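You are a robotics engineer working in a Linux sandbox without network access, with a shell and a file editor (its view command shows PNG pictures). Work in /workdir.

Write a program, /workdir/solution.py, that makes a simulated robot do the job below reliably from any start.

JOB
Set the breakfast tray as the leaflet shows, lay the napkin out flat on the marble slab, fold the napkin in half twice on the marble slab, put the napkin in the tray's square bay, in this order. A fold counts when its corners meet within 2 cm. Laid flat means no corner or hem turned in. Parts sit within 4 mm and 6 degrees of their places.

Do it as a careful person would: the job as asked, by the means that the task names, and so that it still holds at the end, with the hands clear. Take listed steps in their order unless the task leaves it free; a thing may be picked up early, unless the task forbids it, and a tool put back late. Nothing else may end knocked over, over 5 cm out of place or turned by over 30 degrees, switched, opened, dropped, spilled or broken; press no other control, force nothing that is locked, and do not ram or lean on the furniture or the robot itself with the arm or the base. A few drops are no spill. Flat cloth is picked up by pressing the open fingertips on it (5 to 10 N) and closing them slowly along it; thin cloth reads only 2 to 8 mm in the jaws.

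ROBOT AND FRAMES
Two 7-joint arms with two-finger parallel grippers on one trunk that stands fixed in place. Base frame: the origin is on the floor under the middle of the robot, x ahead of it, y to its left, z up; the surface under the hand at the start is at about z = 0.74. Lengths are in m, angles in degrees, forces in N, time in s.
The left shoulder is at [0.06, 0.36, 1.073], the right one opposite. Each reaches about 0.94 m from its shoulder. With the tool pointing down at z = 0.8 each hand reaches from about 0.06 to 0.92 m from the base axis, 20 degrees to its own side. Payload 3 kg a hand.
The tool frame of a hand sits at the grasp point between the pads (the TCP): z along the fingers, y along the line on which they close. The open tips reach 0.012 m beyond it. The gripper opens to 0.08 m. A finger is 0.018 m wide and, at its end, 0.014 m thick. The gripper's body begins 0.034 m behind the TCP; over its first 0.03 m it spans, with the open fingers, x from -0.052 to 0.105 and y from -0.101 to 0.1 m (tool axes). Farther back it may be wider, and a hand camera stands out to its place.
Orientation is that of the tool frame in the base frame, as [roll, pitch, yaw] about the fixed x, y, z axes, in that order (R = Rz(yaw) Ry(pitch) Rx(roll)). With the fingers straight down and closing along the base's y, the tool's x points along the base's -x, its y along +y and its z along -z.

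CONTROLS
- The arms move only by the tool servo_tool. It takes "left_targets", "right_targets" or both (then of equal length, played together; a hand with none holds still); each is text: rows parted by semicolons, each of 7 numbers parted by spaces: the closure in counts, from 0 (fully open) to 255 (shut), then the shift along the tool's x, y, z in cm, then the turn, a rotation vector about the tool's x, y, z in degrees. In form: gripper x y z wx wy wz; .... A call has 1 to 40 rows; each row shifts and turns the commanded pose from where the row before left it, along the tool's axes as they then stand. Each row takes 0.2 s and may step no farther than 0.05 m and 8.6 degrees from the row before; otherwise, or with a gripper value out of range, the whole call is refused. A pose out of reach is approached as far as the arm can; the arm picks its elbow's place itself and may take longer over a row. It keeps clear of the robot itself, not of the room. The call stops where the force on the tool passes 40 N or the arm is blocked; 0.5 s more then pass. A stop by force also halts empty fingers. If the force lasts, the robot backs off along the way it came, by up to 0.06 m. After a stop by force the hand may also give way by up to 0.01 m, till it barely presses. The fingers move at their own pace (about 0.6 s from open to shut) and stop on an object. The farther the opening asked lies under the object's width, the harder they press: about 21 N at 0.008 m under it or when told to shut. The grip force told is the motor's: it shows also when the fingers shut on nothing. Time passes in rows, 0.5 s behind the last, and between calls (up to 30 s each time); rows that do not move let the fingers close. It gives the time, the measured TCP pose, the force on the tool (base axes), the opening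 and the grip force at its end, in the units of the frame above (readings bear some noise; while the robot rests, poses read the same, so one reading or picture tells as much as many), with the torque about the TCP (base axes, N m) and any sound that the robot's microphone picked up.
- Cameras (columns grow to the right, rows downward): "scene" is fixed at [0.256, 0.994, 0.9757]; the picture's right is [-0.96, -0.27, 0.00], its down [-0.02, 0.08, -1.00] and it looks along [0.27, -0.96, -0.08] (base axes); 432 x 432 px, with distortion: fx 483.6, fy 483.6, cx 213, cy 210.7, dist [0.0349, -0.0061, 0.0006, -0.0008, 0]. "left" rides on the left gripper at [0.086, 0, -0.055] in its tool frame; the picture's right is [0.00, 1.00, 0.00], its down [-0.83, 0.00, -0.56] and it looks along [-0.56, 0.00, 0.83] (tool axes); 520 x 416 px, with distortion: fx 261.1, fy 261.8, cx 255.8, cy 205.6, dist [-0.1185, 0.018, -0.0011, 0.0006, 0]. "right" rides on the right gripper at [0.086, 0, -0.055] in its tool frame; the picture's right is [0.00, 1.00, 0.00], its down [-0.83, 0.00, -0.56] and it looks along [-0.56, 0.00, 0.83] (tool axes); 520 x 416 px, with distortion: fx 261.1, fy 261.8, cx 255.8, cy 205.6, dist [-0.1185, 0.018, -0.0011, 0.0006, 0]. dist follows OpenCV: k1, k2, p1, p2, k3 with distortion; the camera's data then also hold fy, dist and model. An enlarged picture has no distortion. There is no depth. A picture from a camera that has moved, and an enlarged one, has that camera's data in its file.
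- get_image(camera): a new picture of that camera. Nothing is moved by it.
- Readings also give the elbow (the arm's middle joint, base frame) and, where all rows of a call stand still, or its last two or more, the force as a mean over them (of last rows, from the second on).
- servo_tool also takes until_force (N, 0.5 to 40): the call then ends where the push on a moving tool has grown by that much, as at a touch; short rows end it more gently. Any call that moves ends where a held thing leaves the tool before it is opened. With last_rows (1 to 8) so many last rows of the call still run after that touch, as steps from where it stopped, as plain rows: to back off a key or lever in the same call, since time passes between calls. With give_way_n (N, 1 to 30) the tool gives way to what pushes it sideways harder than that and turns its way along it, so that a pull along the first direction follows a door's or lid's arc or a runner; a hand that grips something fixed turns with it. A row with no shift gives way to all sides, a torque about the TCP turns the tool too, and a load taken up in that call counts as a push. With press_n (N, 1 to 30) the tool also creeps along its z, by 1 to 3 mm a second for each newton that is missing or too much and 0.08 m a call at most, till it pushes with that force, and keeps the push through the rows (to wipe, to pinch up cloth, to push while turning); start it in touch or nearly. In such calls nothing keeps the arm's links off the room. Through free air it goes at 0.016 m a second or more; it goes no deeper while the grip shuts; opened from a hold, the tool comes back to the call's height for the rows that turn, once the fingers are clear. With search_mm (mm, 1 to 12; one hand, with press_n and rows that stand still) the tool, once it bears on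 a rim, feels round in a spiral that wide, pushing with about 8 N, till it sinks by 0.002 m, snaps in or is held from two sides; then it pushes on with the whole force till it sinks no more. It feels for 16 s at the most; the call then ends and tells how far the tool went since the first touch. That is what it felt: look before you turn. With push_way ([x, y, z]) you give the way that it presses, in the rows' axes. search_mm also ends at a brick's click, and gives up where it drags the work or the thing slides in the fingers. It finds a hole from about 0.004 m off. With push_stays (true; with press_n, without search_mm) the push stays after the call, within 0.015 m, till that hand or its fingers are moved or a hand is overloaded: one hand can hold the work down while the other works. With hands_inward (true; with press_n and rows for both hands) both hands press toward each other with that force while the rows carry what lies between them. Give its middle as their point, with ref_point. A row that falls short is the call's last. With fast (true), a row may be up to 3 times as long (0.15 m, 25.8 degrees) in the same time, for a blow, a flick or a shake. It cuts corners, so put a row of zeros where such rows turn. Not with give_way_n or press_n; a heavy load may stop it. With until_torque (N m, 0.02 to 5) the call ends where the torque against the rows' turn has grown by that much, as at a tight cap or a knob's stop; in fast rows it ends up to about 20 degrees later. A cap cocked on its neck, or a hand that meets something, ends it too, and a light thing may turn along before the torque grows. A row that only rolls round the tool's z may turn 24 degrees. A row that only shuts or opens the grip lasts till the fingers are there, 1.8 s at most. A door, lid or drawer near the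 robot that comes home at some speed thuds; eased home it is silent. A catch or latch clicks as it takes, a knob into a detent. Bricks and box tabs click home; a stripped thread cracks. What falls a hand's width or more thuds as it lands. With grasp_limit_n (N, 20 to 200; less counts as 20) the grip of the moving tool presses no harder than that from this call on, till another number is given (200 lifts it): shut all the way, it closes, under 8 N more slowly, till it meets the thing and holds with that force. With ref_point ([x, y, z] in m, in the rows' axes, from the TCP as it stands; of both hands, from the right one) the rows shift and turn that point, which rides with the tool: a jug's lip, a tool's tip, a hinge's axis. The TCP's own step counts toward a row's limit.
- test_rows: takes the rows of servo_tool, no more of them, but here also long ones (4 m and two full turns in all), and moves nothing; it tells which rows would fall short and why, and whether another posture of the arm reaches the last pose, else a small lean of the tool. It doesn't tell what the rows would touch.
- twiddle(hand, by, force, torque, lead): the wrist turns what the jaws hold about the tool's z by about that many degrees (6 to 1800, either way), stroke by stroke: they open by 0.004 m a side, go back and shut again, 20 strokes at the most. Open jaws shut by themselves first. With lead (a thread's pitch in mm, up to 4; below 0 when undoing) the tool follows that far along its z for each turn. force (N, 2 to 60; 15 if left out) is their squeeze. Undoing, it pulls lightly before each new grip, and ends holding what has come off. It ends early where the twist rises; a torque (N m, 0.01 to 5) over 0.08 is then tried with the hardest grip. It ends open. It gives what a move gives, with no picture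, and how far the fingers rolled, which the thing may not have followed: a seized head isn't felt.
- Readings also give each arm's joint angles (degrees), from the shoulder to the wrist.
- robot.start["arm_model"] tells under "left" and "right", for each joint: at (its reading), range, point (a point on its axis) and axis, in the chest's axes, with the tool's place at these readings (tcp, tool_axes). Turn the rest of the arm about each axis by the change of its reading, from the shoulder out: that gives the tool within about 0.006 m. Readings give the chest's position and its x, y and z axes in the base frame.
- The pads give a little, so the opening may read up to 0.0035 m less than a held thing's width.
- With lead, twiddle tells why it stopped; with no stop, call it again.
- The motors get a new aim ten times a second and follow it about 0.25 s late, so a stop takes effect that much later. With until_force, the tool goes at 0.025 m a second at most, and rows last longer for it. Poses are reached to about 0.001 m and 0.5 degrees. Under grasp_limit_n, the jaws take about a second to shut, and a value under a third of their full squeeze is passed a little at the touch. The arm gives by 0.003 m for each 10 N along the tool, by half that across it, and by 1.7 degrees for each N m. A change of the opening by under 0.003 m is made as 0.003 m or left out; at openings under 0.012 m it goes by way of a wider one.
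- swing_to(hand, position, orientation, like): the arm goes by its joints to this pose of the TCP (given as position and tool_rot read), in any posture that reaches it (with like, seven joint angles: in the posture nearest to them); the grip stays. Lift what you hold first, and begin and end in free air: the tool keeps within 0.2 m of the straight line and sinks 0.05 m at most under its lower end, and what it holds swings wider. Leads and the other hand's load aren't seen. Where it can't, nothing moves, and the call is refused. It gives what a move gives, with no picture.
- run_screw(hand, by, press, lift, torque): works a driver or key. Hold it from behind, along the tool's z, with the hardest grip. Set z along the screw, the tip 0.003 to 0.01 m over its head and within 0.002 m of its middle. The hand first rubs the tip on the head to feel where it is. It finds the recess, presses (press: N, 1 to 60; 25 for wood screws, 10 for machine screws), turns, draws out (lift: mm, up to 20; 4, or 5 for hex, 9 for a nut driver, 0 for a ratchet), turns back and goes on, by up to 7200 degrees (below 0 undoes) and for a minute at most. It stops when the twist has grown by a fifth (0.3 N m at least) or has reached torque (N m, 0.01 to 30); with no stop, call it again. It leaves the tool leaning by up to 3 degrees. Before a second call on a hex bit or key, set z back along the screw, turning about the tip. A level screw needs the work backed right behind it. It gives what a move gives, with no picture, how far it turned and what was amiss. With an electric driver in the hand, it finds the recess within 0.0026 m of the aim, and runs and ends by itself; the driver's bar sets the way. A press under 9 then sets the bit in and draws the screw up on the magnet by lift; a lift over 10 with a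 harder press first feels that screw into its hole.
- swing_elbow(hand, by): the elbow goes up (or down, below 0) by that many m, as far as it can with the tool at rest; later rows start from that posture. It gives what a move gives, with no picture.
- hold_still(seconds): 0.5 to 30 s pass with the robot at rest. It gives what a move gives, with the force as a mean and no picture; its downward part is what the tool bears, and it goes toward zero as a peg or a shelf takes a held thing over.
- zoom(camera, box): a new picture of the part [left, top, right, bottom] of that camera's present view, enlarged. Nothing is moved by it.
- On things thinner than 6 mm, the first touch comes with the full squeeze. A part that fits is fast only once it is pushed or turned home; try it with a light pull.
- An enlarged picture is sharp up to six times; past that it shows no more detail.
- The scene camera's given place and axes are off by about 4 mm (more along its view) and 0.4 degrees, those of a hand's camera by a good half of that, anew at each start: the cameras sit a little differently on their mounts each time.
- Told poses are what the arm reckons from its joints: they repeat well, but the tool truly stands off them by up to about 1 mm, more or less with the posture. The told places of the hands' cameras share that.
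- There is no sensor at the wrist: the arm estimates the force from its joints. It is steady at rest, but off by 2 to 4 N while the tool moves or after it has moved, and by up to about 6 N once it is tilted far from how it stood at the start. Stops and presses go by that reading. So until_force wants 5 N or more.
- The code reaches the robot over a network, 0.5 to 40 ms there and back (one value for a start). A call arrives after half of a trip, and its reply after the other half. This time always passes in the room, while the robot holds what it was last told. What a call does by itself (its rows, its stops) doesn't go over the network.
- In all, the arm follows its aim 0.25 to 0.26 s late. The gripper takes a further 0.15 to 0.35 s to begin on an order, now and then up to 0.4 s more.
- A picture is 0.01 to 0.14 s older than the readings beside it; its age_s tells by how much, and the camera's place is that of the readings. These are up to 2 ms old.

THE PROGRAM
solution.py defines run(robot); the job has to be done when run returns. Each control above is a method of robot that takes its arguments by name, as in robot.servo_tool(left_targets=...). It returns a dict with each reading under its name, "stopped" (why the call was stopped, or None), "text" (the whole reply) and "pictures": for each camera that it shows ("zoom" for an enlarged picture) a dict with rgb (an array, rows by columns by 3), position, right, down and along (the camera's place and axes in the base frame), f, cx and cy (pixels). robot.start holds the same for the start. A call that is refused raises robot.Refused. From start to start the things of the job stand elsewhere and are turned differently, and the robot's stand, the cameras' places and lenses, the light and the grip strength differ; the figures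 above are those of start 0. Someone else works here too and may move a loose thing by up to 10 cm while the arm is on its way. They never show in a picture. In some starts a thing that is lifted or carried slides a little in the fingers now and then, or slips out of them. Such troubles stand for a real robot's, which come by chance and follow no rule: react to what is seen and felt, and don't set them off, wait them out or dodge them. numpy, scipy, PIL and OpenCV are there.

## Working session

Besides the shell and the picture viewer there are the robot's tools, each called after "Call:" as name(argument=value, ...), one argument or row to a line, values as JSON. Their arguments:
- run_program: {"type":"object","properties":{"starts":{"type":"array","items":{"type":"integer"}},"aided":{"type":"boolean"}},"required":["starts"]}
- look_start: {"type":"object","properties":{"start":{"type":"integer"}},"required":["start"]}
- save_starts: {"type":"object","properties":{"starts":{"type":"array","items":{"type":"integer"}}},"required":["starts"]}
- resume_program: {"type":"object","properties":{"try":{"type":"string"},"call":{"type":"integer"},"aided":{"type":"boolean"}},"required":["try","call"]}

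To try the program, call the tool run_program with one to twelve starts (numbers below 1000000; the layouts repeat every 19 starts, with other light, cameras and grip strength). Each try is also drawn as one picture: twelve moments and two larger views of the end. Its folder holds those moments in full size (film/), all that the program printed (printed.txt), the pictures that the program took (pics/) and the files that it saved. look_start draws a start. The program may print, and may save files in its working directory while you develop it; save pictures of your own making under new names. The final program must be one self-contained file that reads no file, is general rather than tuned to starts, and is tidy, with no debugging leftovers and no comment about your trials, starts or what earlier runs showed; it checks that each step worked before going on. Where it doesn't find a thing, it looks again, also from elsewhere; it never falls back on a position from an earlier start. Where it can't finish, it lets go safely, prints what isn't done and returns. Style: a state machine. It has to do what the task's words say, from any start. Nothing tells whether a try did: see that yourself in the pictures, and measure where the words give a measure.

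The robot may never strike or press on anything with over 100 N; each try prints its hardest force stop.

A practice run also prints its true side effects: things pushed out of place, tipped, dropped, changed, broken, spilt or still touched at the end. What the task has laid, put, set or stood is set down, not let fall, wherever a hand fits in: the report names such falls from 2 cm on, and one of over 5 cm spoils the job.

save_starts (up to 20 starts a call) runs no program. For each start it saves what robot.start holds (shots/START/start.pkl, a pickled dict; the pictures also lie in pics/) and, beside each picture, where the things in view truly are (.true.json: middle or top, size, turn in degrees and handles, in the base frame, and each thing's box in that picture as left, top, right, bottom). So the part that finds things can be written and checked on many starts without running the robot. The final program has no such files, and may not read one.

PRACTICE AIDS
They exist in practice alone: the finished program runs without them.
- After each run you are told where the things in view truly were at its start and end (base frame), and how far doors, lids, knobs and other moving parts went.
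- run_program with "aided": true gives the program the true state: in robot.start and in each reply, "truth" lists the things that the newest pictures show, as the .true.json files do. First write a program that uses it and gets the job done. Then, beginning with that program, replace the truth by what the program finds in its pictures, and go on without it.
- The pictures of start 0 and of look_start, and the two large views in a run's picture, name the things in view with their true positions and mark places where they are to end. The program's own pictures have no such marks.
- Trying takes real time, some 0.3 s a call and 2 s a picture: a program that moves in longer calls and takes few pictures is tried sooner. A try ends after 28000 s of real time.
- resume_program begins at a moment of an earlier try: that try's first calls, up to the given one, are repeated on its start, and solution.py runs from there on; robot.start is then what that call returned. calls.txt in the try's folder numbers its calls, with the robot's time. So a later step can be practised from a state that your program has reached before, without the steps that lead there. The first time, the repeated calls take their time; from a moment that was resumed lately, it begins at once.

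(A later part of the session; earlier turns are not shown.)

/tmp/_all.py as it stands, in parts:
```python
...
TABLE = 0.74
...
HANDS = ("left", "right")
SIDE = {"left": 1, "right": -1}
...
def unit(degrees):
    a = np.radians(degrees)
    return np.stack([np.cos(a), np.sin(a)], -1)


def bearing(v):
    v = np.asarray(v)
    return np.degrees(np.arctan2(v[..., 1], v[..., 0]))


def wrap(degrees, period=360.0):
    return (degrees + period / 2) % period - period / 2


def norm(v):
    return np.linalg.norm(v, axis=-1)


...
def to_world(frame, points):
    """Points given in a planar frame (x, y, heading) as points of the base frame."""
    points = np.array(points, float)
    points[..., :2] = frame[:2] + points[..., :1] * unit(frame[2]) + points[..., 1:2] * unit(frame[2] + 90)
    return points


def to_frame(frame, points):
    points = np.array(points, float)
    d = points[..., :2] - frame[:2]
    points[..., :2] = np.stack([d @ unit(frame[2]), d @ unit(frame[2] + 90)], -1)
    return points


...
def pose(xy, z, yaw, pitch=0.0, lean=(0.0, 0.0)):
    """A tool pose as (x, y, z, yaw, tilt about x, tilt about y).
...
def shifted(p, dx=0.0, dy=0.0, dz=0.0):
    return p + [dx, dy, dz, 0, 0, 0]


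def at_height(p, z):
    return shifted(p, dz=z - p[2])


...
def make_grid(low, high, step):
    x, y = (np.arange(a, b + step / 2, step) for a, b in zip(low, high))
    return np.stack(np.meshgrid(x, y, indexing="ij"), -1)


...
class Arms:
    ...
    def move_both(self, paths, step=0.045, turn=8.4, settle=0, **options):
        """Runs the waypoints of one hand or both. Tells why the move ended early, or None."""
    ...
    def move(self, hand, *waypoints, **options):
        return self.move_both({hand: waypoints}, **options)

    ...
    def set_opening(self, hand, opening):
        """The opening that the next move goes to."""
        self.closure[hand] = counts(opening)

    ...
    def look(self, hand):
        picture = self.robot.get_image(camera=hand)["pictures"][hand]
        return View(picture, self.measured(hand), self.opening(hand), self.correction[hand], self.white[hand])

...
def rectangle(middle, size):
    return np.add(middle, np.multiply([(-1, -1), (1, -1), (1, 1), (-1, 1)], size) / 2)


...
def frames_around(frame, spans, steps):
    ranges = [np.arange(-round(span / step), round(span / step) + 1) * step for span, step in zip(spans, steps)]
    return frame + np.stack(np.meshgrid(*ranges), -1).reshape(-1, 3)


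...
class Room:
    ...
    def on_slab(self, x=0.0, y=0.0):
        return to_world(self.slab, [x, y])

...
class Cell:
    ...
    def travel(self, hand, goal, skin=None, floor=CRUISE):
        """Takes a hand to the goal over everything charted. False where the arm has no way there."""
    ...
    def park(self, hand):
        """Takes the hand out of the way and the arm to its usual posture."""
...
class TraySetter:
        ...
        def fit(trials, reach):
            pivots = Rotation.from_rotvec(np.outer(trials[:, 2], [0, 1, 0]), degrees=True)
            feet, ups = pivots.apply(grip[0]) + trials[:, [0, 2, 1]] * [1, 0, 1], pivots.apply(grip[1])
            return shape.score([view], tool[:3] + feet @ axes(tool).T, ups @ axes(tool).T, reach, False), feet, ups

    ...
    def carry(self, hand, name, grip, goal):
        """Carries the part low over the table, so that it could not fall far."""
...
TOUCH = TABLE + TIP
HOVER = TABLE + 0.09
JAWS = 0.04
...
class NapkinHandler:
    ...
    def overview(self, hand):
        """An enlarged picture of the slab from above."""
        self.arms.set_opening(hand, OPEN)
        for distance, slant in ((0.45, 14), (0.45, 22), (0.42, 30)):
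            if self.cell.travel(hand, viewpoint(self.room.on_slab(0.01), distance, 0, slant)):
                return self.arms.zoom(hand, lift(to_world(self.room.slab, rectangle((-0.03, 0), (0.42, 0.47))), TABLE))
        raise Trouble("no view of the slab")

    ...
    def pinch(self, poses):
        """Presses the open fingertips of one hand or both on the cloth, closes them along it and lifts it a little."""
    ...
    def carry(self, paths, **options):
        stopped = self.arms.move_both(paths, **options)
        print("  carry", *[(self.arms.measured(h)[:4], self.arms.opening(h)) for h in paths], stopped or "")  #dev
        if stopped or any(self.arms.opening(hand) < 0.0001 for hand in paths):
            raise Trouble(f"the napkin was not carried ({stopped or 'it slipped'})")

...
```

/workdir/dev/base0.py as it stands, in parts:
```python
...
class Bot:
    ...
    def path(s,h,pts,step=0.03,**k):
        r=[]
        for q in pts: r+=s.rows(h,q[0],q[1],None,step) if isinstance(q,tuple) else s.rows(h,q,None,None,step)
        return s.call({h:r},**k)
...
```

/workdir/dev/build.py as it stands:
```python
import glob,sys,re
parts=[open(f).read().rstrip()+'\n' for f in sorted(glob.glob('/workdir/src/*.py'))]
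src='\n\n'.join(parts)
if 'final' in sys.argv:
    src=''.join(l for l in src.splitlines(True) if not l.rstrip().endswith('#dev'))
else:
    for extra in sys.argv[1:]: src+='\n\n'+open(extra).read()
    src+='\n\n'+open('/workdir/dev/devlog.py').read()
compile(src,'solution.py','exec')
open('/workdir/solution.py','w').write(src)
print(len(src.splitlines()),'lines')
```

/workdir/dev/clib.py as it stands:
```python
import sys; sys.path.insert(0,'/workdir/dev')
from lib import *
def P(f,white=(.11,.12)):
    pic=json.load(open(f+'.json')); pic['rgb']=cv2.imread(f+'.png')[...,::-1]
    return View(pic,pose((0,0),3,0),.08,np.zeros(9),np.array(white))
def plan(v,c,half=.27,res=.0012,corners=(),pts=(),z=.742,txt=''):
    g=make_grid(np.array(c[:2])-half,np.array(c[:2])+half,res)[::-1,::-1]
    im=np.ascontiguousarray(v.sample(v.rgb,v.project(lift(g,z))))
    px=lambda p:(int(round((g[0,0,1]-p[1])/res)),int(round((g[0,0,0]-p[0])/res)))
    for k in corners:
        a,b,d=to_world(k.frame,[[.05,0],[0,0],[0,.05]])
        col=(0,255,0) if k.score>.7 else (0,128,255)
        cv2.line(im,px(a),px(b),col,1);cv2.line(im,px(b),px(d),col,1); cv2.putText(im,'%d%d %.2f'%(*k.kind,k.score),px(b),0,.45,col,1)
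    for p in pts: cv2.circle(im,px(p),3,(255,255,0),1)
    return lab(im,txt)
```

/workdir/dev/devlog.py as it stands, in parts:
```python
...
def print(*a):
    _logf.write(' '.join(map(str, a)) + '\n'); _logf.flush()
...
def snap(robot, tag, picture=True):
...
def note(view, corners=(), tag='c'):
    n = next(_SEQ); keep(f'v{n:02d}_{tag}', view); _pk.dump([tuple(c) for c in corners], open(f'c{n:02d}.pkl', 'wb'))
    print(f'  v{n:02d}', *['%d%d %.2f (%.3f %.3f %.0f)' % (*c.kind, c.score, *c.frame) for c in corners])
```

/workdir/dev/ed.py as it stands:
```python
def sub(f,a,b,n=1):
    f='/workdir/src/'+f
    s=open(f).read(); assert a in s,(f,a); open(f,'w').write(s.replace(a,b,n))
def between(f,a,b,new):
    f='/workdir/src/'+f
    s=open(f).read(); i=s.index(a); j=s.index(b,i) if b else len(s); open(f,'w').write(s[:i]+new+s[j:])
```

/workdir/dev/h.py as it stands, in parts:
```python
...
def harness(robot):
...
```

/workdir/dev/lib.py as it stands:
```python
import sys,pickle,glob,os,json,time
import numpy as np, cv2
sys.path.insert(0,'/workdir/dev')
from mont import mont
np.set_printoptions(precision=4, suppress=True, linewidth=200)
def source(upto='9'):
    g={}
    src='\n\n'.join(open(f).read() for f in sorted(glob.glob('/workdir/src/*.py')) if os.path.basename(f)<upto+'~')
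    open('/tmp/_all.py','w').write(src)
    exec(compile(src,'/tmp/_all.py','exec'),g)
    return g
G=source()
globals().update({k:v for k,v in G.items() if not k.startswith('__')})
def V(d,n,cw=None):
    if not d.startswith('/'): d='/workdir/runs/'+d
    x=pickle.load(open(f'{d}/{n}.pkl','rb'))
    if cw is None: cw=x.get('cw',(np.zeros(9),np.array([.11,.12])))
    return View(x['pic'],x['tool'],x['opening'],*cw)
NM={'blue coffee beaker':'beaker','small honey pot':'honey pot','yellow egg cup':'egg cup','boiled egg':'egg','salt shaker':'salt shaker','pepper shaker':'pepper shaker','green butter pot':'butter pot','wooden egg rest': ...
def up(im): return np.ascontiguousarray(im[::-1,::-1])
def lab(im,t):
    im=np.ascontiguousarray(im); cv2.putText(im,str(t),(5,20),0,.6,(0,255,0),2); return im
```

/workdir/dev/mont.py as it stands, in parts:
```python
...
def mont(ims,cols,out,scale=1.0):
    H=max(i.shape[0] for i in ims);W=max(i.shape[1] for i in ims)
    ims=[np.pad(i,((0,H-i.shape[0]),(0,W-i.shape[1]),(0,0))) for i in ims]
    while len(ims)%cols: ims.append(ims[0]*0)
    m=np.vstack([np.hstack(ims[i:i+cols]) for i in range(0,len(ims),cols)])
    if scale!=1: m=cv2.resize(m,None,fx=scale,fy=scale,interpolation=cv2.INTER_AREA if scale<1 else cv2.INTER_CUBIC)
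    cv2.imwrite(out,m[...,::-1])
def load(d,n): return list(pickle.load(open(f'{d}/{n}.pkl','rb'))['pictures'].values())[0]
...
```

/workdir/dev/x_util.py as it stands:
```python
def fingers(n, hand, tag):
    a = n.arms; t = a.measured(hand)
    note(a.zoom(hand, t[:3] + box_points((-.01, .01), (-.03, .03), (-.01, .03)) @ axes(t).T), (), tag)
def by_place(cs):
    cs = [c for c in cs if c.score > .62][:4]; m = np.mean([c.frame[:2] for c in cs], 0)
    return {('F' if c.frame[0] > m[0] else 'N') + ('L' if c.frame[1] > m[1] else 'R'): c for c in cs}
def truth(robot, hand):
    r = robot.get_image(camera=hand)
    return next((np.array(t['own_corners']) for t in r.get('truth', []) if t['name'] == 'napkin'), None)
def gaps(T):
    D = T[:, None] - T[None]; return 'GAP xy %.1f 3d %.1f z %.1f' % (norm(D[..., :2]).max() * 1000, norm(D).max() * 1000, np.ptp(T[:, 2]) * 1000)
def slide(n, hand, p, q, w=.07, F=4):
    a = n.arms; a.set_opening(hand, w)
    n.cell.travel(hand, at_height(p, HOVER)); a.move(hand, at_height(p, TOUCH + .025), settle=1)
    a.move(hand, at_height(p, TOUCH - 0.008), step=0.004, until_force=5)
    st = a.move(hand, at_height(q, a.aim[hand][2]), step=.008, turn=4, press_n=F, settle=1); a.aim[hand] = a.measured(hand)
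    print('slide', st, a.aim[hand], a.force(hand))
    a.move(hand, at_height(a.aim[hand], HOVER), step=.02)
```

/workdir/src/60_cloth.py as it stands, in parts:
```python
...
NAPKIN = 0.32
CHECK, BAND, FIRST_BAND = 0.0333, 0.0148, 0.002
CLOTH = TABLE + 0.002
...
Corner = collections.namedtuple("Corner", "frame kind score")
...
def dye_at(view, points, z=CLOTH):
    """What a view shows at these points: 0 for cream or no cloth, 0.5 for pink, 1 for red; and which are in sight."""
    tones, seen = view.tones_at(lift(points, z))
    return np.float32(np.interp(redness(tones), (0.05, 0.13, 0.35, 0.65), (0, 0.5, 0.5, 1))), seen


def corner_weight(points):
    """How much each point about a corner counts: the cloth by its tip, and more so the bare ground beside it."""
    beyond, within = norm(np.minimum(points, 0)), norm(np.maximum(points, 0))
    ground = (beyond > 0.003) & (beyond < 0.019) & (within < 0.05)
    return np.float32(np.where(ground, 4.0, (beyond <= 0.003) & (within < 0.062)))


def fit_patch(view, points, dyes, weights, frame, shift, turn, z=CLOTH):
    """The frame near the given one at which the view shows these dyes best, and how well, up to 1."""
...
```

View /workdir/view/a.png

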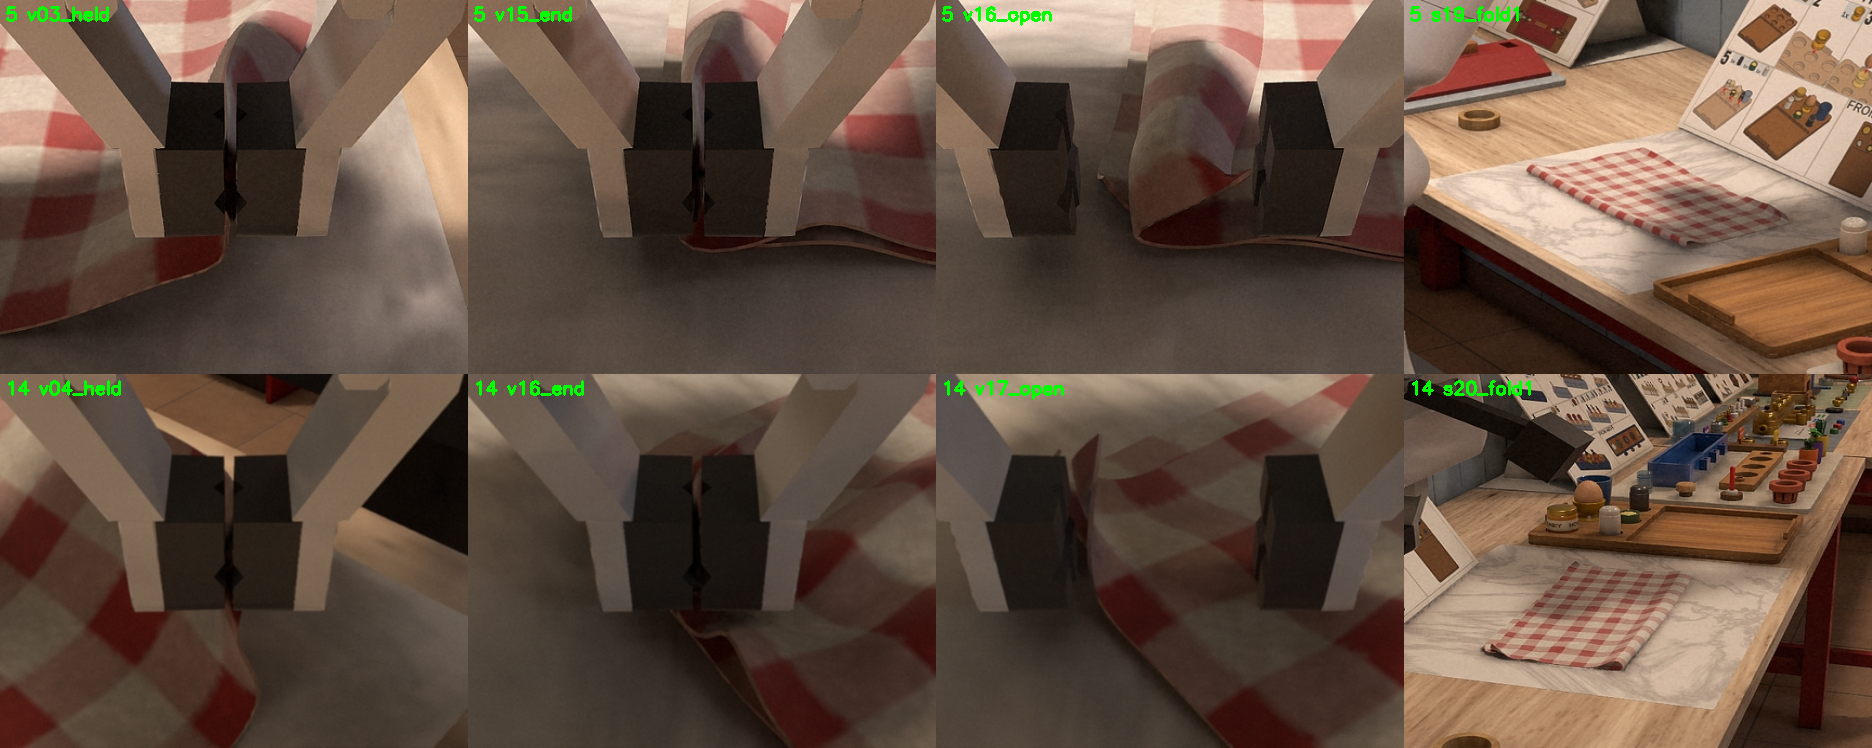

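```bash
cd /workdir && python3 - <<'E'
import sys; sys.path.insert(0,'dev')
from clib import *
ims=[]
for f in ['028_start5/s00_before','028_start5/s04_skim','029_start14/s00_before','029_start14/s03_pat']:
    g=glob.glob('runs/'+f.split('/')[0]+'/s*_'+f.split('_')[-1]+'.png')[0]
    ims.append(lab(cv2.resize(cv2.imread(g)[...,::-1],(520,416)),f))
for d in ['019_start5','020_start14']:
    im=cv2.imread(f'runs/{d}/s07_flat.png')[...,::-1]; h,w=im.shape[:2]
    ims.append(lab(cv2.resize(im[int(.35*h):int(.9*h),int(.05*w):int(.6*w)],(520,416),interpolation=cv2.INTER_CUBIC),d))
    ims.append(plan(V(d,'v06_c'),(.66,-.03) if 'start5' in d else (.54,-.03),.2,.00096))
ims=[cv2.resize(i,(470,376)) for i in ims]
mont(ims,4,'view/a.png')
E
```

```text
(no output)
```

View /workdir/view/a.png

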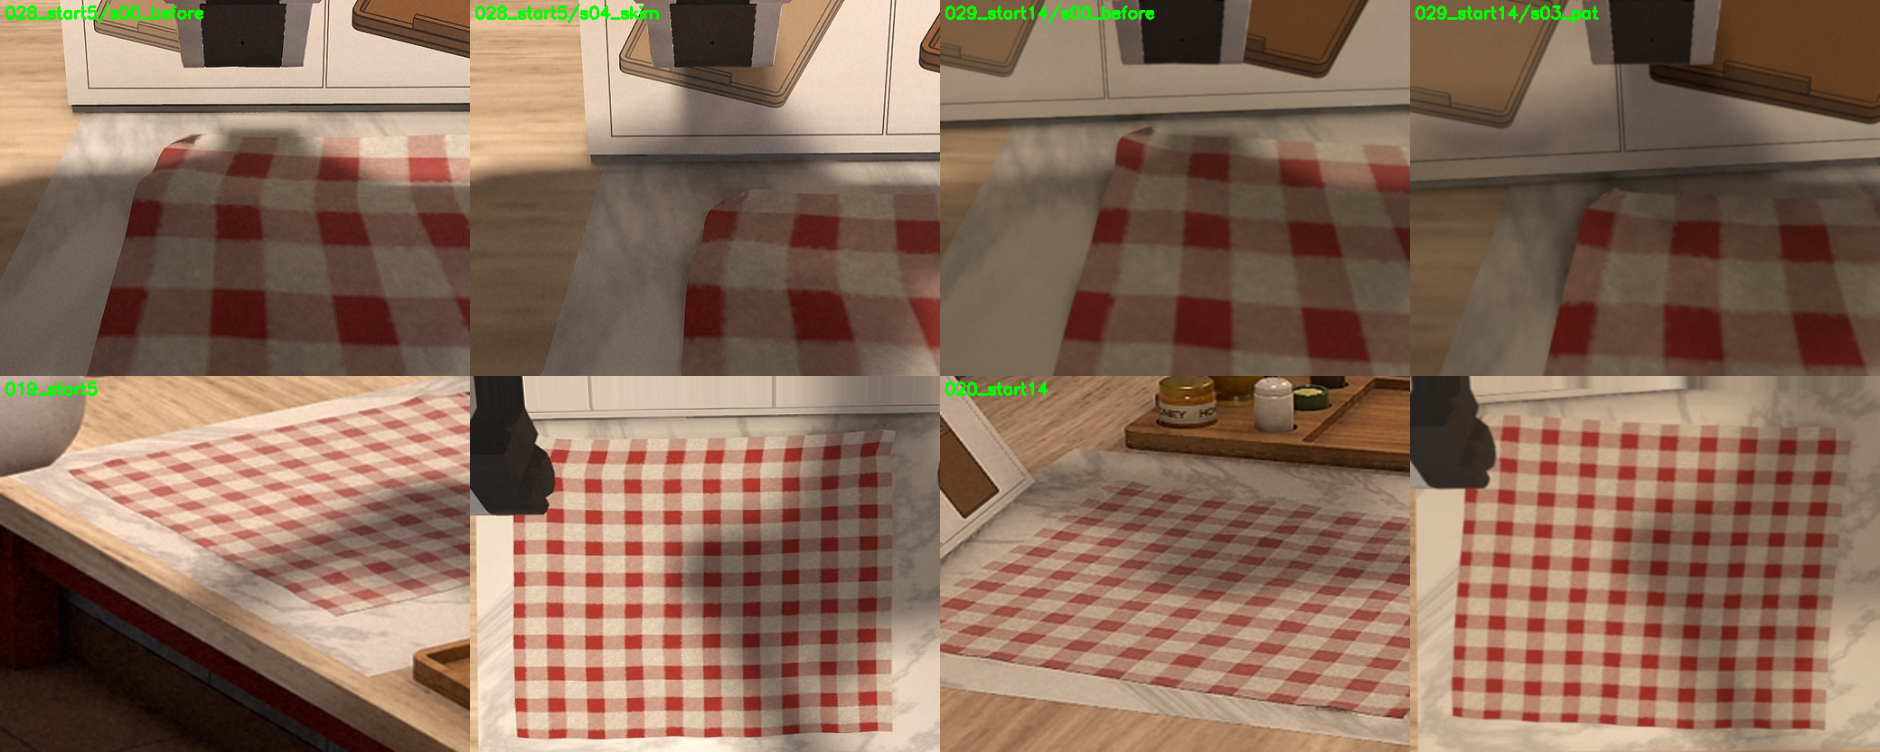

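```bash
cd /workdir && cat > dev/x_hem.py <<'E'
def tfold(n, near, far, insets, leans, zend, tag):
    a, cell, robot, room = n.arms, n.cell, n.arms.robot, n.room
    H = .031
    def geo(T):
        N = {h: np.mean(T[near[h], :2], 0) if near[h] else None for h in HANDS}; F = {h: np.mean(T[far[h], :2], 0) if far[h] else None for h in HANDS}
        if N['right'] is None:
            w = unit(bearing(F['left'] - N['left']) + 90); N['right'] = N['left'] - .157 * w; F['right'] = F['left'] - .157 * w
        return N, F
    LEAN = {}
    for h in HANDS:
        N, F = geo(snap(robot, 'pre')); yaw = bearing(N['left'] - N['right']) - 90; u, w = unit(yaw), unit(yaw + 90)
        LEAN[h] = np.append(np.zeros(4), pose((0, 0), 0, 0, 0, leans[h] * SIDE[h] * w)[4:])
        p = pose(N[h] + .012 * u - SIDE[h] * insets[h] * w, TOUCH, yaw - 90 * SIDE[h]) + LEAN[h]
        a.set_opening(h, JAWS); print(cell.travel(h, at_height(p, HOVER)))
        if not n.pinch({h: p}):
            a.set_opening(h, JAWS); a.move(h, at_height(p, HOVER), settle=2)
            N, F = geo(snap(robot, 'again')); n.pinch({h: pose(N[h] + .012 * u - SIDE[h] * insets[h] * w, TOUCH, yaw - 90 * SIDE[h]) + LEAN[h]})
    snap(robot, 'held')
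    span = norm((a.aim['left'] - a.aim['right'])[:2]); c = (a.aim['left'][:2] + a.aim['right'][:2]) / 2
    def both(c, z, yaw): n.carry({h: [pose(c + SIDE[h] * unit(yaw + 90) * span / 2, TABLE + z, yaw - 90 * SIDE[h]) + LEAN[h]] for h in HANDS}, step=.015, settle=1)
    both(c - .01 * u, .08, 0); both(room.on_slab(-.17, .03), .15, 0); T = snap(robot, 'up')
    N, F = geo(T)
    if not far['right']: F['right'] = F['left'] - [0, .157]
    yaw = bearing(F['left'] - F['right']) - 90; u, w = unit(yaw), unit(yaw + 90)
    goal = F['left'] - (insets['left'] + span / 2) * w - H * u
    for k, (back, z) in enumerate(((.095, .13), (.05, .095), (.02, .06), (0.005, .035), (0, zend))):
        both(goal - back * u, z, yaw)
    snap(robot, 'end')
    for h in HANDS: a.set_opening(h, .03)
    a.move_both({h: [a.aim[h]] for h in HANDS}, settle=3)
    fingers(n, 'left', 'open'); snap(robot, 'open')
    a.move_both({h: [shifted(a.aim[h], *(.05 * u))] for h in HANDS}, step=.008)
    a.move_both({h: [at_height(shifted(a.aim[h], *(-.02 * u)), TOUCH + .05)] for h in HANDS}, step=.02)
    for h in HANDS: note(a.look(h), (), 'after')
    cell.park('left'); note(n.overview('right'), (), tag); T = snap(robot, tag); cell.park('right')
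    return T
def run(robot):
    cell, n = harness(robot); a, room = cell.arms, cell.room
    cell.park('right')
    T = tfold(n, {'left': [0], 'right': [1]}, {'left': [3], 'right': [2]}, {'left': .03, 'right': .045}, {'left': 0, 'right': 0}, .018, 'fold1')
    cell.park('left')
    L, R = T[[0, 3], :2].mean(0), T[[1, 2], :2].mean(0); yaw = bearing(L - R) - 90; u = unit(yaw)
    slide(n, 'right', pose((L + R) / 2 - .078 * u, TOUCH, yaw - 45), pose(room.on_slab(-.025, .02), TOUCH, 45))
    cell.park('right')
    T = tfold(n, {'left': [0, 3], 'right': []}, {'left': [1, 2], 'right': []}, {'left': .032, 'right': .014}, {'left': 0, 'right': 20}, .022, 'fold2')
    print(gaps(T))
E
python3 dev/build.py dev/h.py dev/x_util.py dev/x_hem.py
```

```text
1628 lines
```

Call:
resume_program(
  try="019_start5",
  call=286,
  aided=true,
)

```text
start 5: the program ran to its end; ended at 557 s after 74 calls; force stops 2, the hardest at 40 N; side effects: napkin is still touched; picture: runs/039_start5/film.png
truly, at the start (base frame, m): blue coffee beaker middle [0.81, 0.248, 0.773], turned 38.0 degrees; small honey pot middle [0.751, 0.333, 0.766], turned -120.0 degrees; yellow egg cup middle [0.634, 0.227, 0.763], turned -93.0 degrees; boiled egg middle [0.71, 0.234, 0.767], turned -140.0 degrees; salt shaker middle [0.544, 0.224, 0.769], turned 178.0 degrees; pepper shaker middle [0.489, 0.233, 0.769], turned -145.0 degrees; napkin middle [0.638, -0.044, 0.756], its own corners [[0.654, -0.016, 0.741], [0.733, -0.039, 0.743], [0.705, -0.144, 0.742], [0.497, 0.008, 0.741]], 34% lying open; marble slab top [0.645, -0.06, 0.74], turned 90.0 degrees; tray's square bay top [0.571, -0.406, 0.747], turned -90.0 degrees; short roof peg middle [0.5, 0.697, 0.767], turned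 -90.0 degrees; short roof peg middle [0.545, 0.697, 0.767], turned -90.0 degrees; fat ball middle [0.505, 0.61, 0.781], turned -90.0 degrees; fat ball middle [0.505, 0.53, 0.781], turned -90.0 degrees; joinery board middle [0.63, 0.775, 0.759], turned -90.0 degrees; feeder floor middle [0.685, 0.775, 0.776], turned -90.0 degrees; fat ball middle [0.505, 0.45, 0.781], turned -90.0 degrees
truly, at the end (base frame, m): blue coffee beaker middle [0.777, -0.478, 0.78], turned -111.0 degrees; small honey pot middle [0.776, -0.335, 0.773], turned 136.0 degrees; yellow egg cup middle [0.761, -0.405, 0.77], turned -123.0 degrees; boiled egg middle [0.761, -0.405, 0.802], turned 161.0 degrees; salt shaker middle [0.705, -0.335, 0.776], turned 148.0 degrees; pepper shaker middle [0.705, -0.476, 0.776], turned 155.0 degrees; green butter pot middle [0.701, -0.406, 0.761], turned 7.0 degrees; napkin middle [0.573, -0.014, 0.754], its own corners [[0.45, 0.025, 0.829], [0.731, -0.023, 0.746], [0.744, 0.021, 0.749], [0.453, 0.089, 0.747]], 44% lying open; marble slab top [0.645, -0.06, 0.74], turned 90.0 degrees; tray's square bay top [0.571, -0.406, 0.747], turned -90.0 degrees; wooden egg rest middle [0.61, 0.32, 0.749], turned -90.0 degrees; breakfast tray middle [0.638, -0.406, 0.756], turned -90.0 degrees; fat ball middle [0.505, 0.45, 0.781], turned -90.0 degrees; breakfast leaflet middle [0.913, -0.038, 0.873], turned -89.0 degrees
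```

```bash
cd /workdir; grep -v "^  v\|^True\|joints\|carry" runs/039_*/log.txt | cut -c1-170 | tail -42; python3 dev/see.py 5 0.72 039_:'*open*,*after*,*fold*,*up*'
```

```text
BASE 015_start5 [ 0.6447 -0.062   0.    ] [ 0.8147 -0.0407 -0.0096]
NAP pre [[0.477, 0.131, 0.742], [0.48, -0.19, 0.741], [0.796, -0.192, 0.75], [0.788, 0.116, 0.747]] 0.96 0.754
  PINCH ('left', array([  0.4893,   0.1011,   0.752 , -89.4645,  -0.    ,   0.    ]), np.float64(0.7536), 0.0035)
    width 0.0021
NAP pre [[0.48, 0.13, 0.761], [0.476, -0.19, 0.741], [0.795, -0.18, 0.75], [0.771, 0.124, 0.747]] 0.94 0.774
  PINCH ('right', array([ 0.4886, -0.1452,  0.752 , 89.2838, -0.    ,  0.    ]), np.float64(0.7532), 0.0057)
    width 0.002
NAP held [[0.48, 0.13, 0.761], [0.472, -0.182, 0.76], [0.78, -0.189, 0.751], [0.77, 0.118, 0.747]] 0.92 0.774
NAP up [[0.467, 0.12, 0.878], [0.458, -0.191, 0.877], [0.702, -0.196, 0.751], [0.688, 0.106, 0.747]] 0.73 0.89
NAP end [[0.647, 0.101, 0.744], [0.655, -0.206, 0.745], [0.704, -0.198, 0.751], [0.68, 0.105, 0.748]] 0.47 0.759
NAP open [[0.646, 0.105, 0.743], [0.665, -0.212, 0.761], [0.709, -0.196, 0.746], [0.68, 0.105, 0.748]] 0.47 0.761
NAP fold1 [[0.674, 0.106, 0.744], [0.707, -0.211, 0.756], [0.719, -0.196, 0.749], [0.706, 0.105, 0.749]] 0.47 0.756
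slide None [ 0.6195 -0.0422  0.7538 44.7998  0.07   -0.2124] [1.3 1.9 2.6]
NAP pre [[0.468, 0.031, 0.744], [0.788, 0.01, 0.756], [0.775, 0.025, 0.749], [0.475, 0.062, 0.748]] 0.47 0.756
  PINCH ('left', array([  0.4805,   0.0135,   0.752 , -95.3444,  -0.    ,   0.    ]), np.float64(0.7542), 0.0021)
    width 0.0021
NAP pre [[0.464, 0.026, 0.786], [0.768, -0.014, 0.762], [0.764, 0.027, 0.749], [0.468, 0.068, 0.747]] 0.45 0.796
HARD 546.0 {'press_n': 7} stopped in row 3 (right hand): the force on the tool passed its limit at 40 N (the readings are from after the stop); the commanded pose is now 
  PINCH ('right', array([ 0.4588, -0.0963,  0.752 , 82.3116, 19.8202, -2.6757]), np.float64(0.7543), 0.027)
    width 0.0
NAP again [[0.464, 0.025, 0.786], [0.768, -0.014, 0.762], [0.764, 0.027, 0.749], [0.468, 0.068, 0.747]] 0.45 0.796
HARD 553.8 {'press_n': 7} stopped in row 3 (right hand): the force on the tool passed its limit at 40 N (the readings are from after the stop); the commanded pose is now 
  PINCH ('right', array([ 0.459 , -0.0969,  0.752 , 82.3116, 19.8202, -2.6757]), np.float64(0.7545), 0.014)
    width 0.0
NAP held [[0.464, 0.025, 0.786], [0.768, -0.014, 0.761], [0.764, 0.027, 0.749], [0.468, 0.068, 0.747]] 0.45 0.796
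CRASH Traceback (most recent call last):
  File "solution.py", line 1610, in run
    _run(robot)
    ~~~~^^^^^^^
  File "solution.py", line 1588, in run
    T = tfold(n, {'left': [0, 3], 'right': []}, {'left': [1, 2], 'right': []}, {'left': .032, 'right': .014}, {'left': 0, 'right': 20}, .022, 'fold2')
  File "solution.py", line 1564, in tfold
    both(c - .01 * u, .08, 0); both(room.on_slab(-.17, .03), .15, 0); T = snap(robot, 'up')
    ~~~~^^^^^^^^^^^^^^^^^^^^^
  File "solution.py", line 1563, in both
                         ~~~~~~~^^^^^^^^^^^^^^^^^^^^^^^^^^^^^^^^^^^^^^^^^^^^^^^^^^^^^^^^^^^^^^^^^^^^^^^^^^^^^^^^^^^^^^^^^^^^^^^^^^^^^^^^^^^^^^^^^^^^^^^^^^^^^^^^^^^
    raise Trouble(f"the napkin was not carried ({stopped or 'it slipped'})")
<run_path>.Trouble: the napkin was not carried (it slipped)
```

View /workdir/view/a.png

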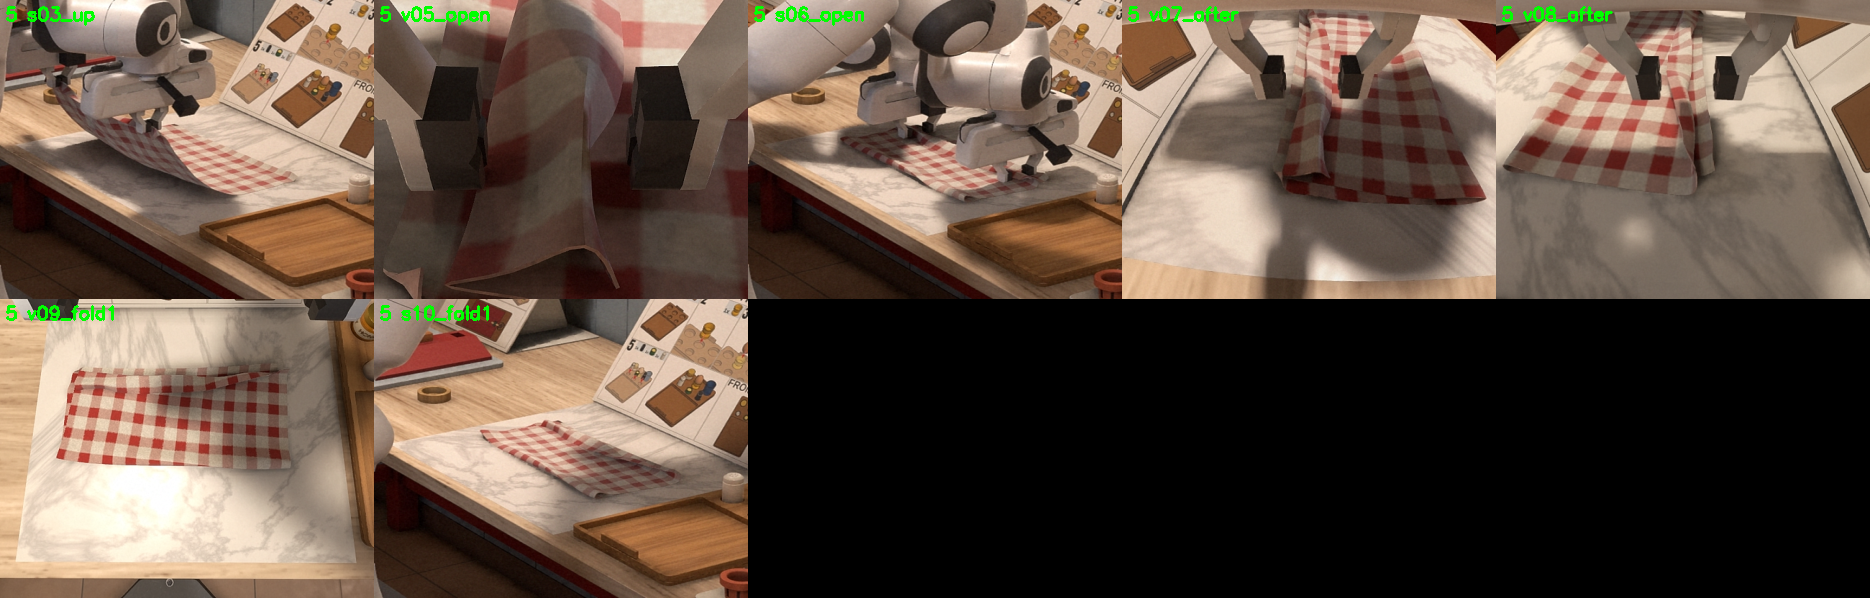

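```bash
cd /workdir && python3 - <<'E'
import json,glob
for f in sorted(glob.glob('shots/*/pics/*right*.true.json')+glob.glob('shots/*/*right*.true.json'))[:2]:
    for t in json.load(open(f)):
        if 'slab' in t['name'] or 'bay' in t['name'] or t['name']=='napkin': print(t)
E
grep -n "40 N" -B1 runs/025_*/calls.txt | cut -c1-260 | head; grep "PINCH\|BASE\|slide" runs/025_*/log.txt | cut -c1-150 | head -20; grep -n "press_n" runs/039_*/calls.txt | tail -3 | cut -c1-400
```

```text
BASE 016_start14 [ 0.5451 -0.0648  0.    ] [0.7175 0.0196 5.0152]Traceback (most recent call last):
  File "<stdin>", line 4, in <module>
TypeError: string indices must be integers, not 'str'
```

```bash
cd /workdir && python3 - <<'E'
import json,glob
for f in sorted(glob.glob('shots/*/pics/*right*.true.json')+glob.glob('shots/*/*right*.true.json'))[:1]:
    J=json.load(open(f)); L=[v for v in J.values() if isinstance(v,list)][0]
    for t in L:
        if 'slab' in t['name'] or 'bay' in t['name'] or t['name']=='napkin': print(t)
E
cut -c1-150 runs/025_*/log.txt | head -12; tail -5 runs/039_*/calls.txt | cut -c1-250
```

```text
{'name': 'napkin', 'centre': [0.409, -0.063, 0.755], 'corners': [[0.291, -0.11, 0.746], [0.437, -0.183, 0.741], [0.502, -0.023, 0.741], [0.303, 0.031, 0.743]], 'top_z': 0.791, 'own_corners': [[0.443, -0.031, 0.741], [0.498, -0.092, 0.759], [0.437, -0.183, 0.741], [0.303, 0.031, 0.743]], 'lies_open': 0.33, 'box': [287, -30, 461, 44]}
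{'name': 'marble slab', 'top': [0.495, -0.06, 0.74], 'size': [0.45, 0.41], 'yaw': 90.0}
{'name': "tray's square bay", 'top': [0.421, -0.406, 0.747], 'size': [0.206, 0.206], 'yaw': -90.0}
BASE 016_start14 [ 0.5451 -0.0648  0.    ] [0.7175 0.0196 5.0152]
  joints right [-70.9, -30.2, 38.5, 142.4, 20.6, 63.8, -45.9]
VAR left d 0.014 0 0.04 0 z 0.7531 w 0.0018 0.0018 tip [ 0. -2.  1.] after [-28.  -3.   1.] off [-6. 24.] -93
VAR left h 0.012 0.007 0.04 0 z 0.7533 w 0.0018 0.0018 tip [1. 9. 1.] after [-13.  13.   1.] off [-5.  9.] -91
VAR left d 0.02 0 0.04 0 z 0.7531 w 0.0018 0.0018 tip [-0. -1. -2.] after [-26.   4.   1.] off [-11.  14.] -90
VAR left h 0.018 0.009 0.05 0 z 0.7551 w 0.0027 0.0024 tip [1. 6. 2.] after [-15.  15.   7.] off [-8. 12.] -91
VAR left d 0.008 0 0.04 0 z 0.7530 w 0.0018 0.0018 tip [ 1. -6.  0.] after [-16.  -6.   6.] off [-11.  11.] -92
VAR left h 0.012 0.004 0.05 0 z 0.7532 w 0.0021 0.0021 tip [ 1.  3. -0.] after [-17.   5.   1.] off [-13.  11.] -90
VAR left d 0.014 0 0.04 1 z 0.7532 w 0.0105 0.0018 tip [0. 3. 2.] after [-20.   0.   4.] off [-12.  10.] -89
VAR left d 0.018 0 0.05 0 z 0.7529 w 0.0021 0.0021 tip [ 0. -3.  5.] after [-36.  -1.   2.] off [-26.  23.] -89
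VAR left h 0.008 0.009 0.04 0 z 0.7531 w 0.0021 0.0021 tip [ 1. 10.  8.] after [-10.  13.   1.] off [-9.  7.] -90
VAR left d 0.018 0 0.05 1 z 0.7533 w 0.0246 0.0018 tip [ 1.  0. -2.] after [-18.  -2.   1.] off [-12.   9.] -89
356 552.3 s servo_tool
357 553.8 s servo_tool
358 555.1 s servo_tool
359 555.1 s zoom
360 556.7 s servo_tool
```

```bash
cd /workdir && mkdir -p old && cp -r src old/src_1600 && python3 - <<'E'
import sys; sys.path.insert(0,'dev')
from ed import *
between('60_cloth.py','Corner = collections','def dye_at','''Corner = collections.namedtuple("Corner", "frame kind score")
Sheet = collections.namedtuple("Sheet", "frame size fill points")


def gingham(points, kind, blur=0.003):
    """How deeply the napkin is dyed at points given from one of its corners; the kind tells which corner it is."""
    along = np.where(kind, NAPKIN - points, points)
    band = np.clip((BAND / 2 - np.abs(wrap(along - FIRST_BAND, CHECK))) / blur + 0.5, 0, 1)
    inside = np.clip((NAPKIN / 2 - np.abs(along - NAPKIN / 2)) / blur + 0.5, 0, 1)
    return np.float32(band.mean(-1) * inside.prod(-1))


''')
between('60_cloth.py','def fit_patch','def find_corners','''def fit_patch(view, points, dyes, weights, frame, shift, turn, z=CLOTH):
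    """The frame near the given one at which the view shows these dyes best, and how well, up to 1."""
    step = min(0.003, shift / 2)
    frames = frames_around(frame, (shift, shift, turn), (step, step, 1200 * step))
    while True:
        ahead, left = (unit(frames[:, None, 2] + angle) for angle in (0, 90))
        shown, seen = dye_at(view, frames[:, None, :2] + points[:, :1] * ahead + points[:, 1:] * left, z)
        misfit = np.where(seen, (np.minimum(shown, dyes.max()) - dyes) ** 2, 0.04)
        scores = 1 - misfit @ weights / weights.sum() / 0.07
        frame = frames[scores.argmax()]
        if step < 0.0006:
            return frame, scores.max()
        step /= 2.5
        steps = np.array([step, step, 1200 * step])
        frames = frames_around(frame, 2 * steps, steps)


def fit_corner(view, corner, shift=0.004, turn=8):
    """The corner where the view shows it. One of no kind is just a square end of cloth, of any number of layers."""
    points = make_grid((-0.018, -0.018), (0.068, 0.068), 0.003).reshape(-1, 2)
    points = points[corner_weight(points) > 0]
    weights = corner_weight(points)
    if corner.kind:
        dyes = gingham(points, corner.kind)
    else:
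        dyes = np.float32(0.5 * np.clip(points / 0.003 + 0.5, 0, 1).prod(-1))
        weights = np.where(weights > 1, weights, 0.5)
    frame, score = fit_patch(view, points, dyes, weights, corner.frame, shift, turn)
    return Corner(frame, corner.kind, score)


def sheet_corner(sheet, far, hand):
    """The corner of a sheet's rectangle at its far or near end, on that hand's side."""
    signs = np.array([1 if far else -1, SIDE[hand]])
    return Corner(np.append(to_world(sheet.frame, signs * sheet.size / 2), sheet.frame[2] + bearing(-signs) - 45), None, 0)


def find_sheet(view, grid, heading, z=CLOTH):
    """The ground that the napkin covers, with the rectangle round it, turned nearest to that heading; or None."""
    step = norm(grid[1, 0] - grid[0, 0])
    shown, seen = dye_at(view, grid, z)
    dyed = cv2.morphologyEx(np.uint8((shown > 0.25) & seen), cv2.MORPH_OPEN, np.ones((3, 3)))
    reach = round(0.02 / step)
    disc = cv2.getStructuringElement(cv2.MORPH_ELLIPSE, (2 * reach + 1,) * 2)
    labels, count = ndimage.label(cv2.morphologyEx(np.pad(dyed, reach + 1), cv2.MORPH_CLOSE, disc))
    if not count:
        return None
    covered = ndimage.binary_fill_holes(labels == 1 + np.bincount(labels.ravel())[1:].argmax())
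    points = grid[covered[reach + 1:-reach - 1, reach + 1:-reach - 1]]
    if len(points) * step ** 2 < 0.004:
        return None
    middle, _, angle = cv2.minAreaRect(np.float32(points))
    frame = np.array([*middle, heading + wrap(angle - heading, 90)])
    size = np.ptp(to_frame(frame, points), axis=0)
    return Sheet(frame, size, len(points) * step ** 2 / np.prod(size + step / 2), points)


def top_corner(view, corner, z):
    """The tip of the top layer near a folded napkin's corner, by the run of its checks, and how well they fit."""
    points = make_grid((0.018, 0.018), (0.085, 0.085), 0.003).reshape(-1, 2)
    frame, score = fit_patch(view, points, gingham(points, corner.kind), np.ones(len(points)), corner.frame, 0.015, 7, z)
    return Corner(frame, corner.kind, score)


''')
E
cat > dev/t_sheet.py <<'E'
import sys; sys.path.insert(0,'/workdir/dev')
from clib import *
ims=[]
for d,n in [('019_start5','v00_c'),('019_start5','v06_c'),('020_start14','v06_c'),('026_start5','v18_c'),('027_start14','v19_c'),('034_start5','v01_turned'),('035_start14','v01_turned'),('034_start5','v22_fold2')]:
    v=V(d,n); S=np.array([.645,-.06,0]) if 'start5' in d else np.array([.545,-.06,0])
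    g=to_world(S,make_grid((-.228,-.26),(.18,.26),.0015)); t=time.time(); s=find_sheet(v,g,0); t1=time.time()
    cs=[fit_corner(v,sheet_corner(s,f,h),.008,6) for f in (0,1) for h in HANDS]
    print(d,n,s.frame,s.size,round(s.fill,3),*['%.2f (%.3f %.3f)'%(c.score,*c.frame[:2]) for c in cs],'%.2f %.2f'%(t1-t,time.time()-t1))
    ims.append(plan(v,s.frame,.2,.001,[c._replace(kind=(9,9)) for c in cs],to_world(s.frame,rectangle((0,0),s.size))))
for d,n,f in [('026_start5','v10_k1',(.705,.115,180)),('027_start14','v11_k1',(.6,.1,180)),('034_start5','v11_k1',(.69,.02,175)),('034_start5','v12_k1',(.675,-.135,85)),('035_start14','v11_k1',(.59,.02,177)),('035_start14','v12_k1',(.58,-.135,87))]:
    v=V(d,n); c=fit_corner(v,Corner(np.array(f),None,0),.03,8); print(d,n,c.frame,c.score)
    ims.append(plan(v,f,.1,.0005,[c._replace(kind=(9,9))]))
mont([cv2.resize(i,(260,260),interpolation=cv2.INTER_AREA) for i in ims],7,'/workdir/view/a.png')
E
python3 dev/t_sheet.py
```

```text
019_start5 v00_c [ 0.6134 -0.0497 10.0079] [0.2149 0.2075] 0.779 0.81 (0.500 0.022) 0.77 (0.538 -0.158) 0.82 (0.700 0.060) 0.76 (0.725 -0.126) 0.01 0.08
019_start5 v06_c [ 0.637  -0.0285  1.1691] [0.3253 0.3282] 0.905 0.82 (0.473 0.132) 0.84 (0.478 -0.188) 0.49 (0.797 0.127) 0.85 (0.802 -0.186) 0.01 0.08
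020_start14 v06_c [ 0.5294 -0.0332 -3.3664] [0.3281 0.3266] 0.92 0.82 (0.375 0.136) 0.85 (0.361 -0.182) 0.57 (0.705 0.108) 0.83 (0.683 -0.204) 0.01 0.08
026_start5 v18_c [ 0.6438 -0.0358  1.3119] [0.1719 0.3322] 0.93 0.80 (0.561 0.130) 0.83 (0.571 -0.206) 0.82 (0.727 0.124) 0.84 (0.725 -0.199) 0.01 0.08
027_start14 v19_c [ 0.5288 -0.0536  2.663 ] [0.164  0.3349] 0.92 0.84 (0.446 0.108) 0.82 (0.460 -0.222) 0.81 (0.594 0.119) 0.81 (0.621 -0.213) 0.01 0.08
034_start5 v01_turned [ 0.6164 -0.0371 -5.2339] [0.3267 0.171 ] 0.943 0.82 (0.464 0.061) 0.81 (0.443 -0.104) 0.82 (0.786 0.023) 0.82 (0.772 -0.129) 0.01 0.08
035_start14 v01_turned [ 0.5143 -0.0398 -4.9841] [0.3307 0.1642] 0.919 0.80 (0.360 0.056) 0.85 (0.343 -0.103) 0.79 (0.682 0.032) 0.82 (0.669 -0.129) 0.01 0.08
034_start5 v22_fold2 [ 0.6398 -0.0518  5.0131] [0.174  0.1773] 0.884 0.82 (0.548 0.031) 0.77 (0.562 -0.143) 0.82 (0.720 0.035) 0.83 (0.722 -0.127) 0.01 0.08
026_start5 v10_k1 [  0.7032   0.1235 176.544 ] 0.8297059
027_start14 v11_k1 [  0.6077   0.1032 174.384 ] 0.84859943
034_start5 v11_k1 [  0.6966   0.0212 169.816 ] 0.8416883
034_start5 v12_k1 [ 0.6919 -0.1266 95.08  ] 0.8267269
035_start14 v11_k1 [  0.5978   0.0212 171.24  ] 0.8000348
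035_start14 v12_k1 [ 0.583  -0.1345 88.44  ] 0.801453
```

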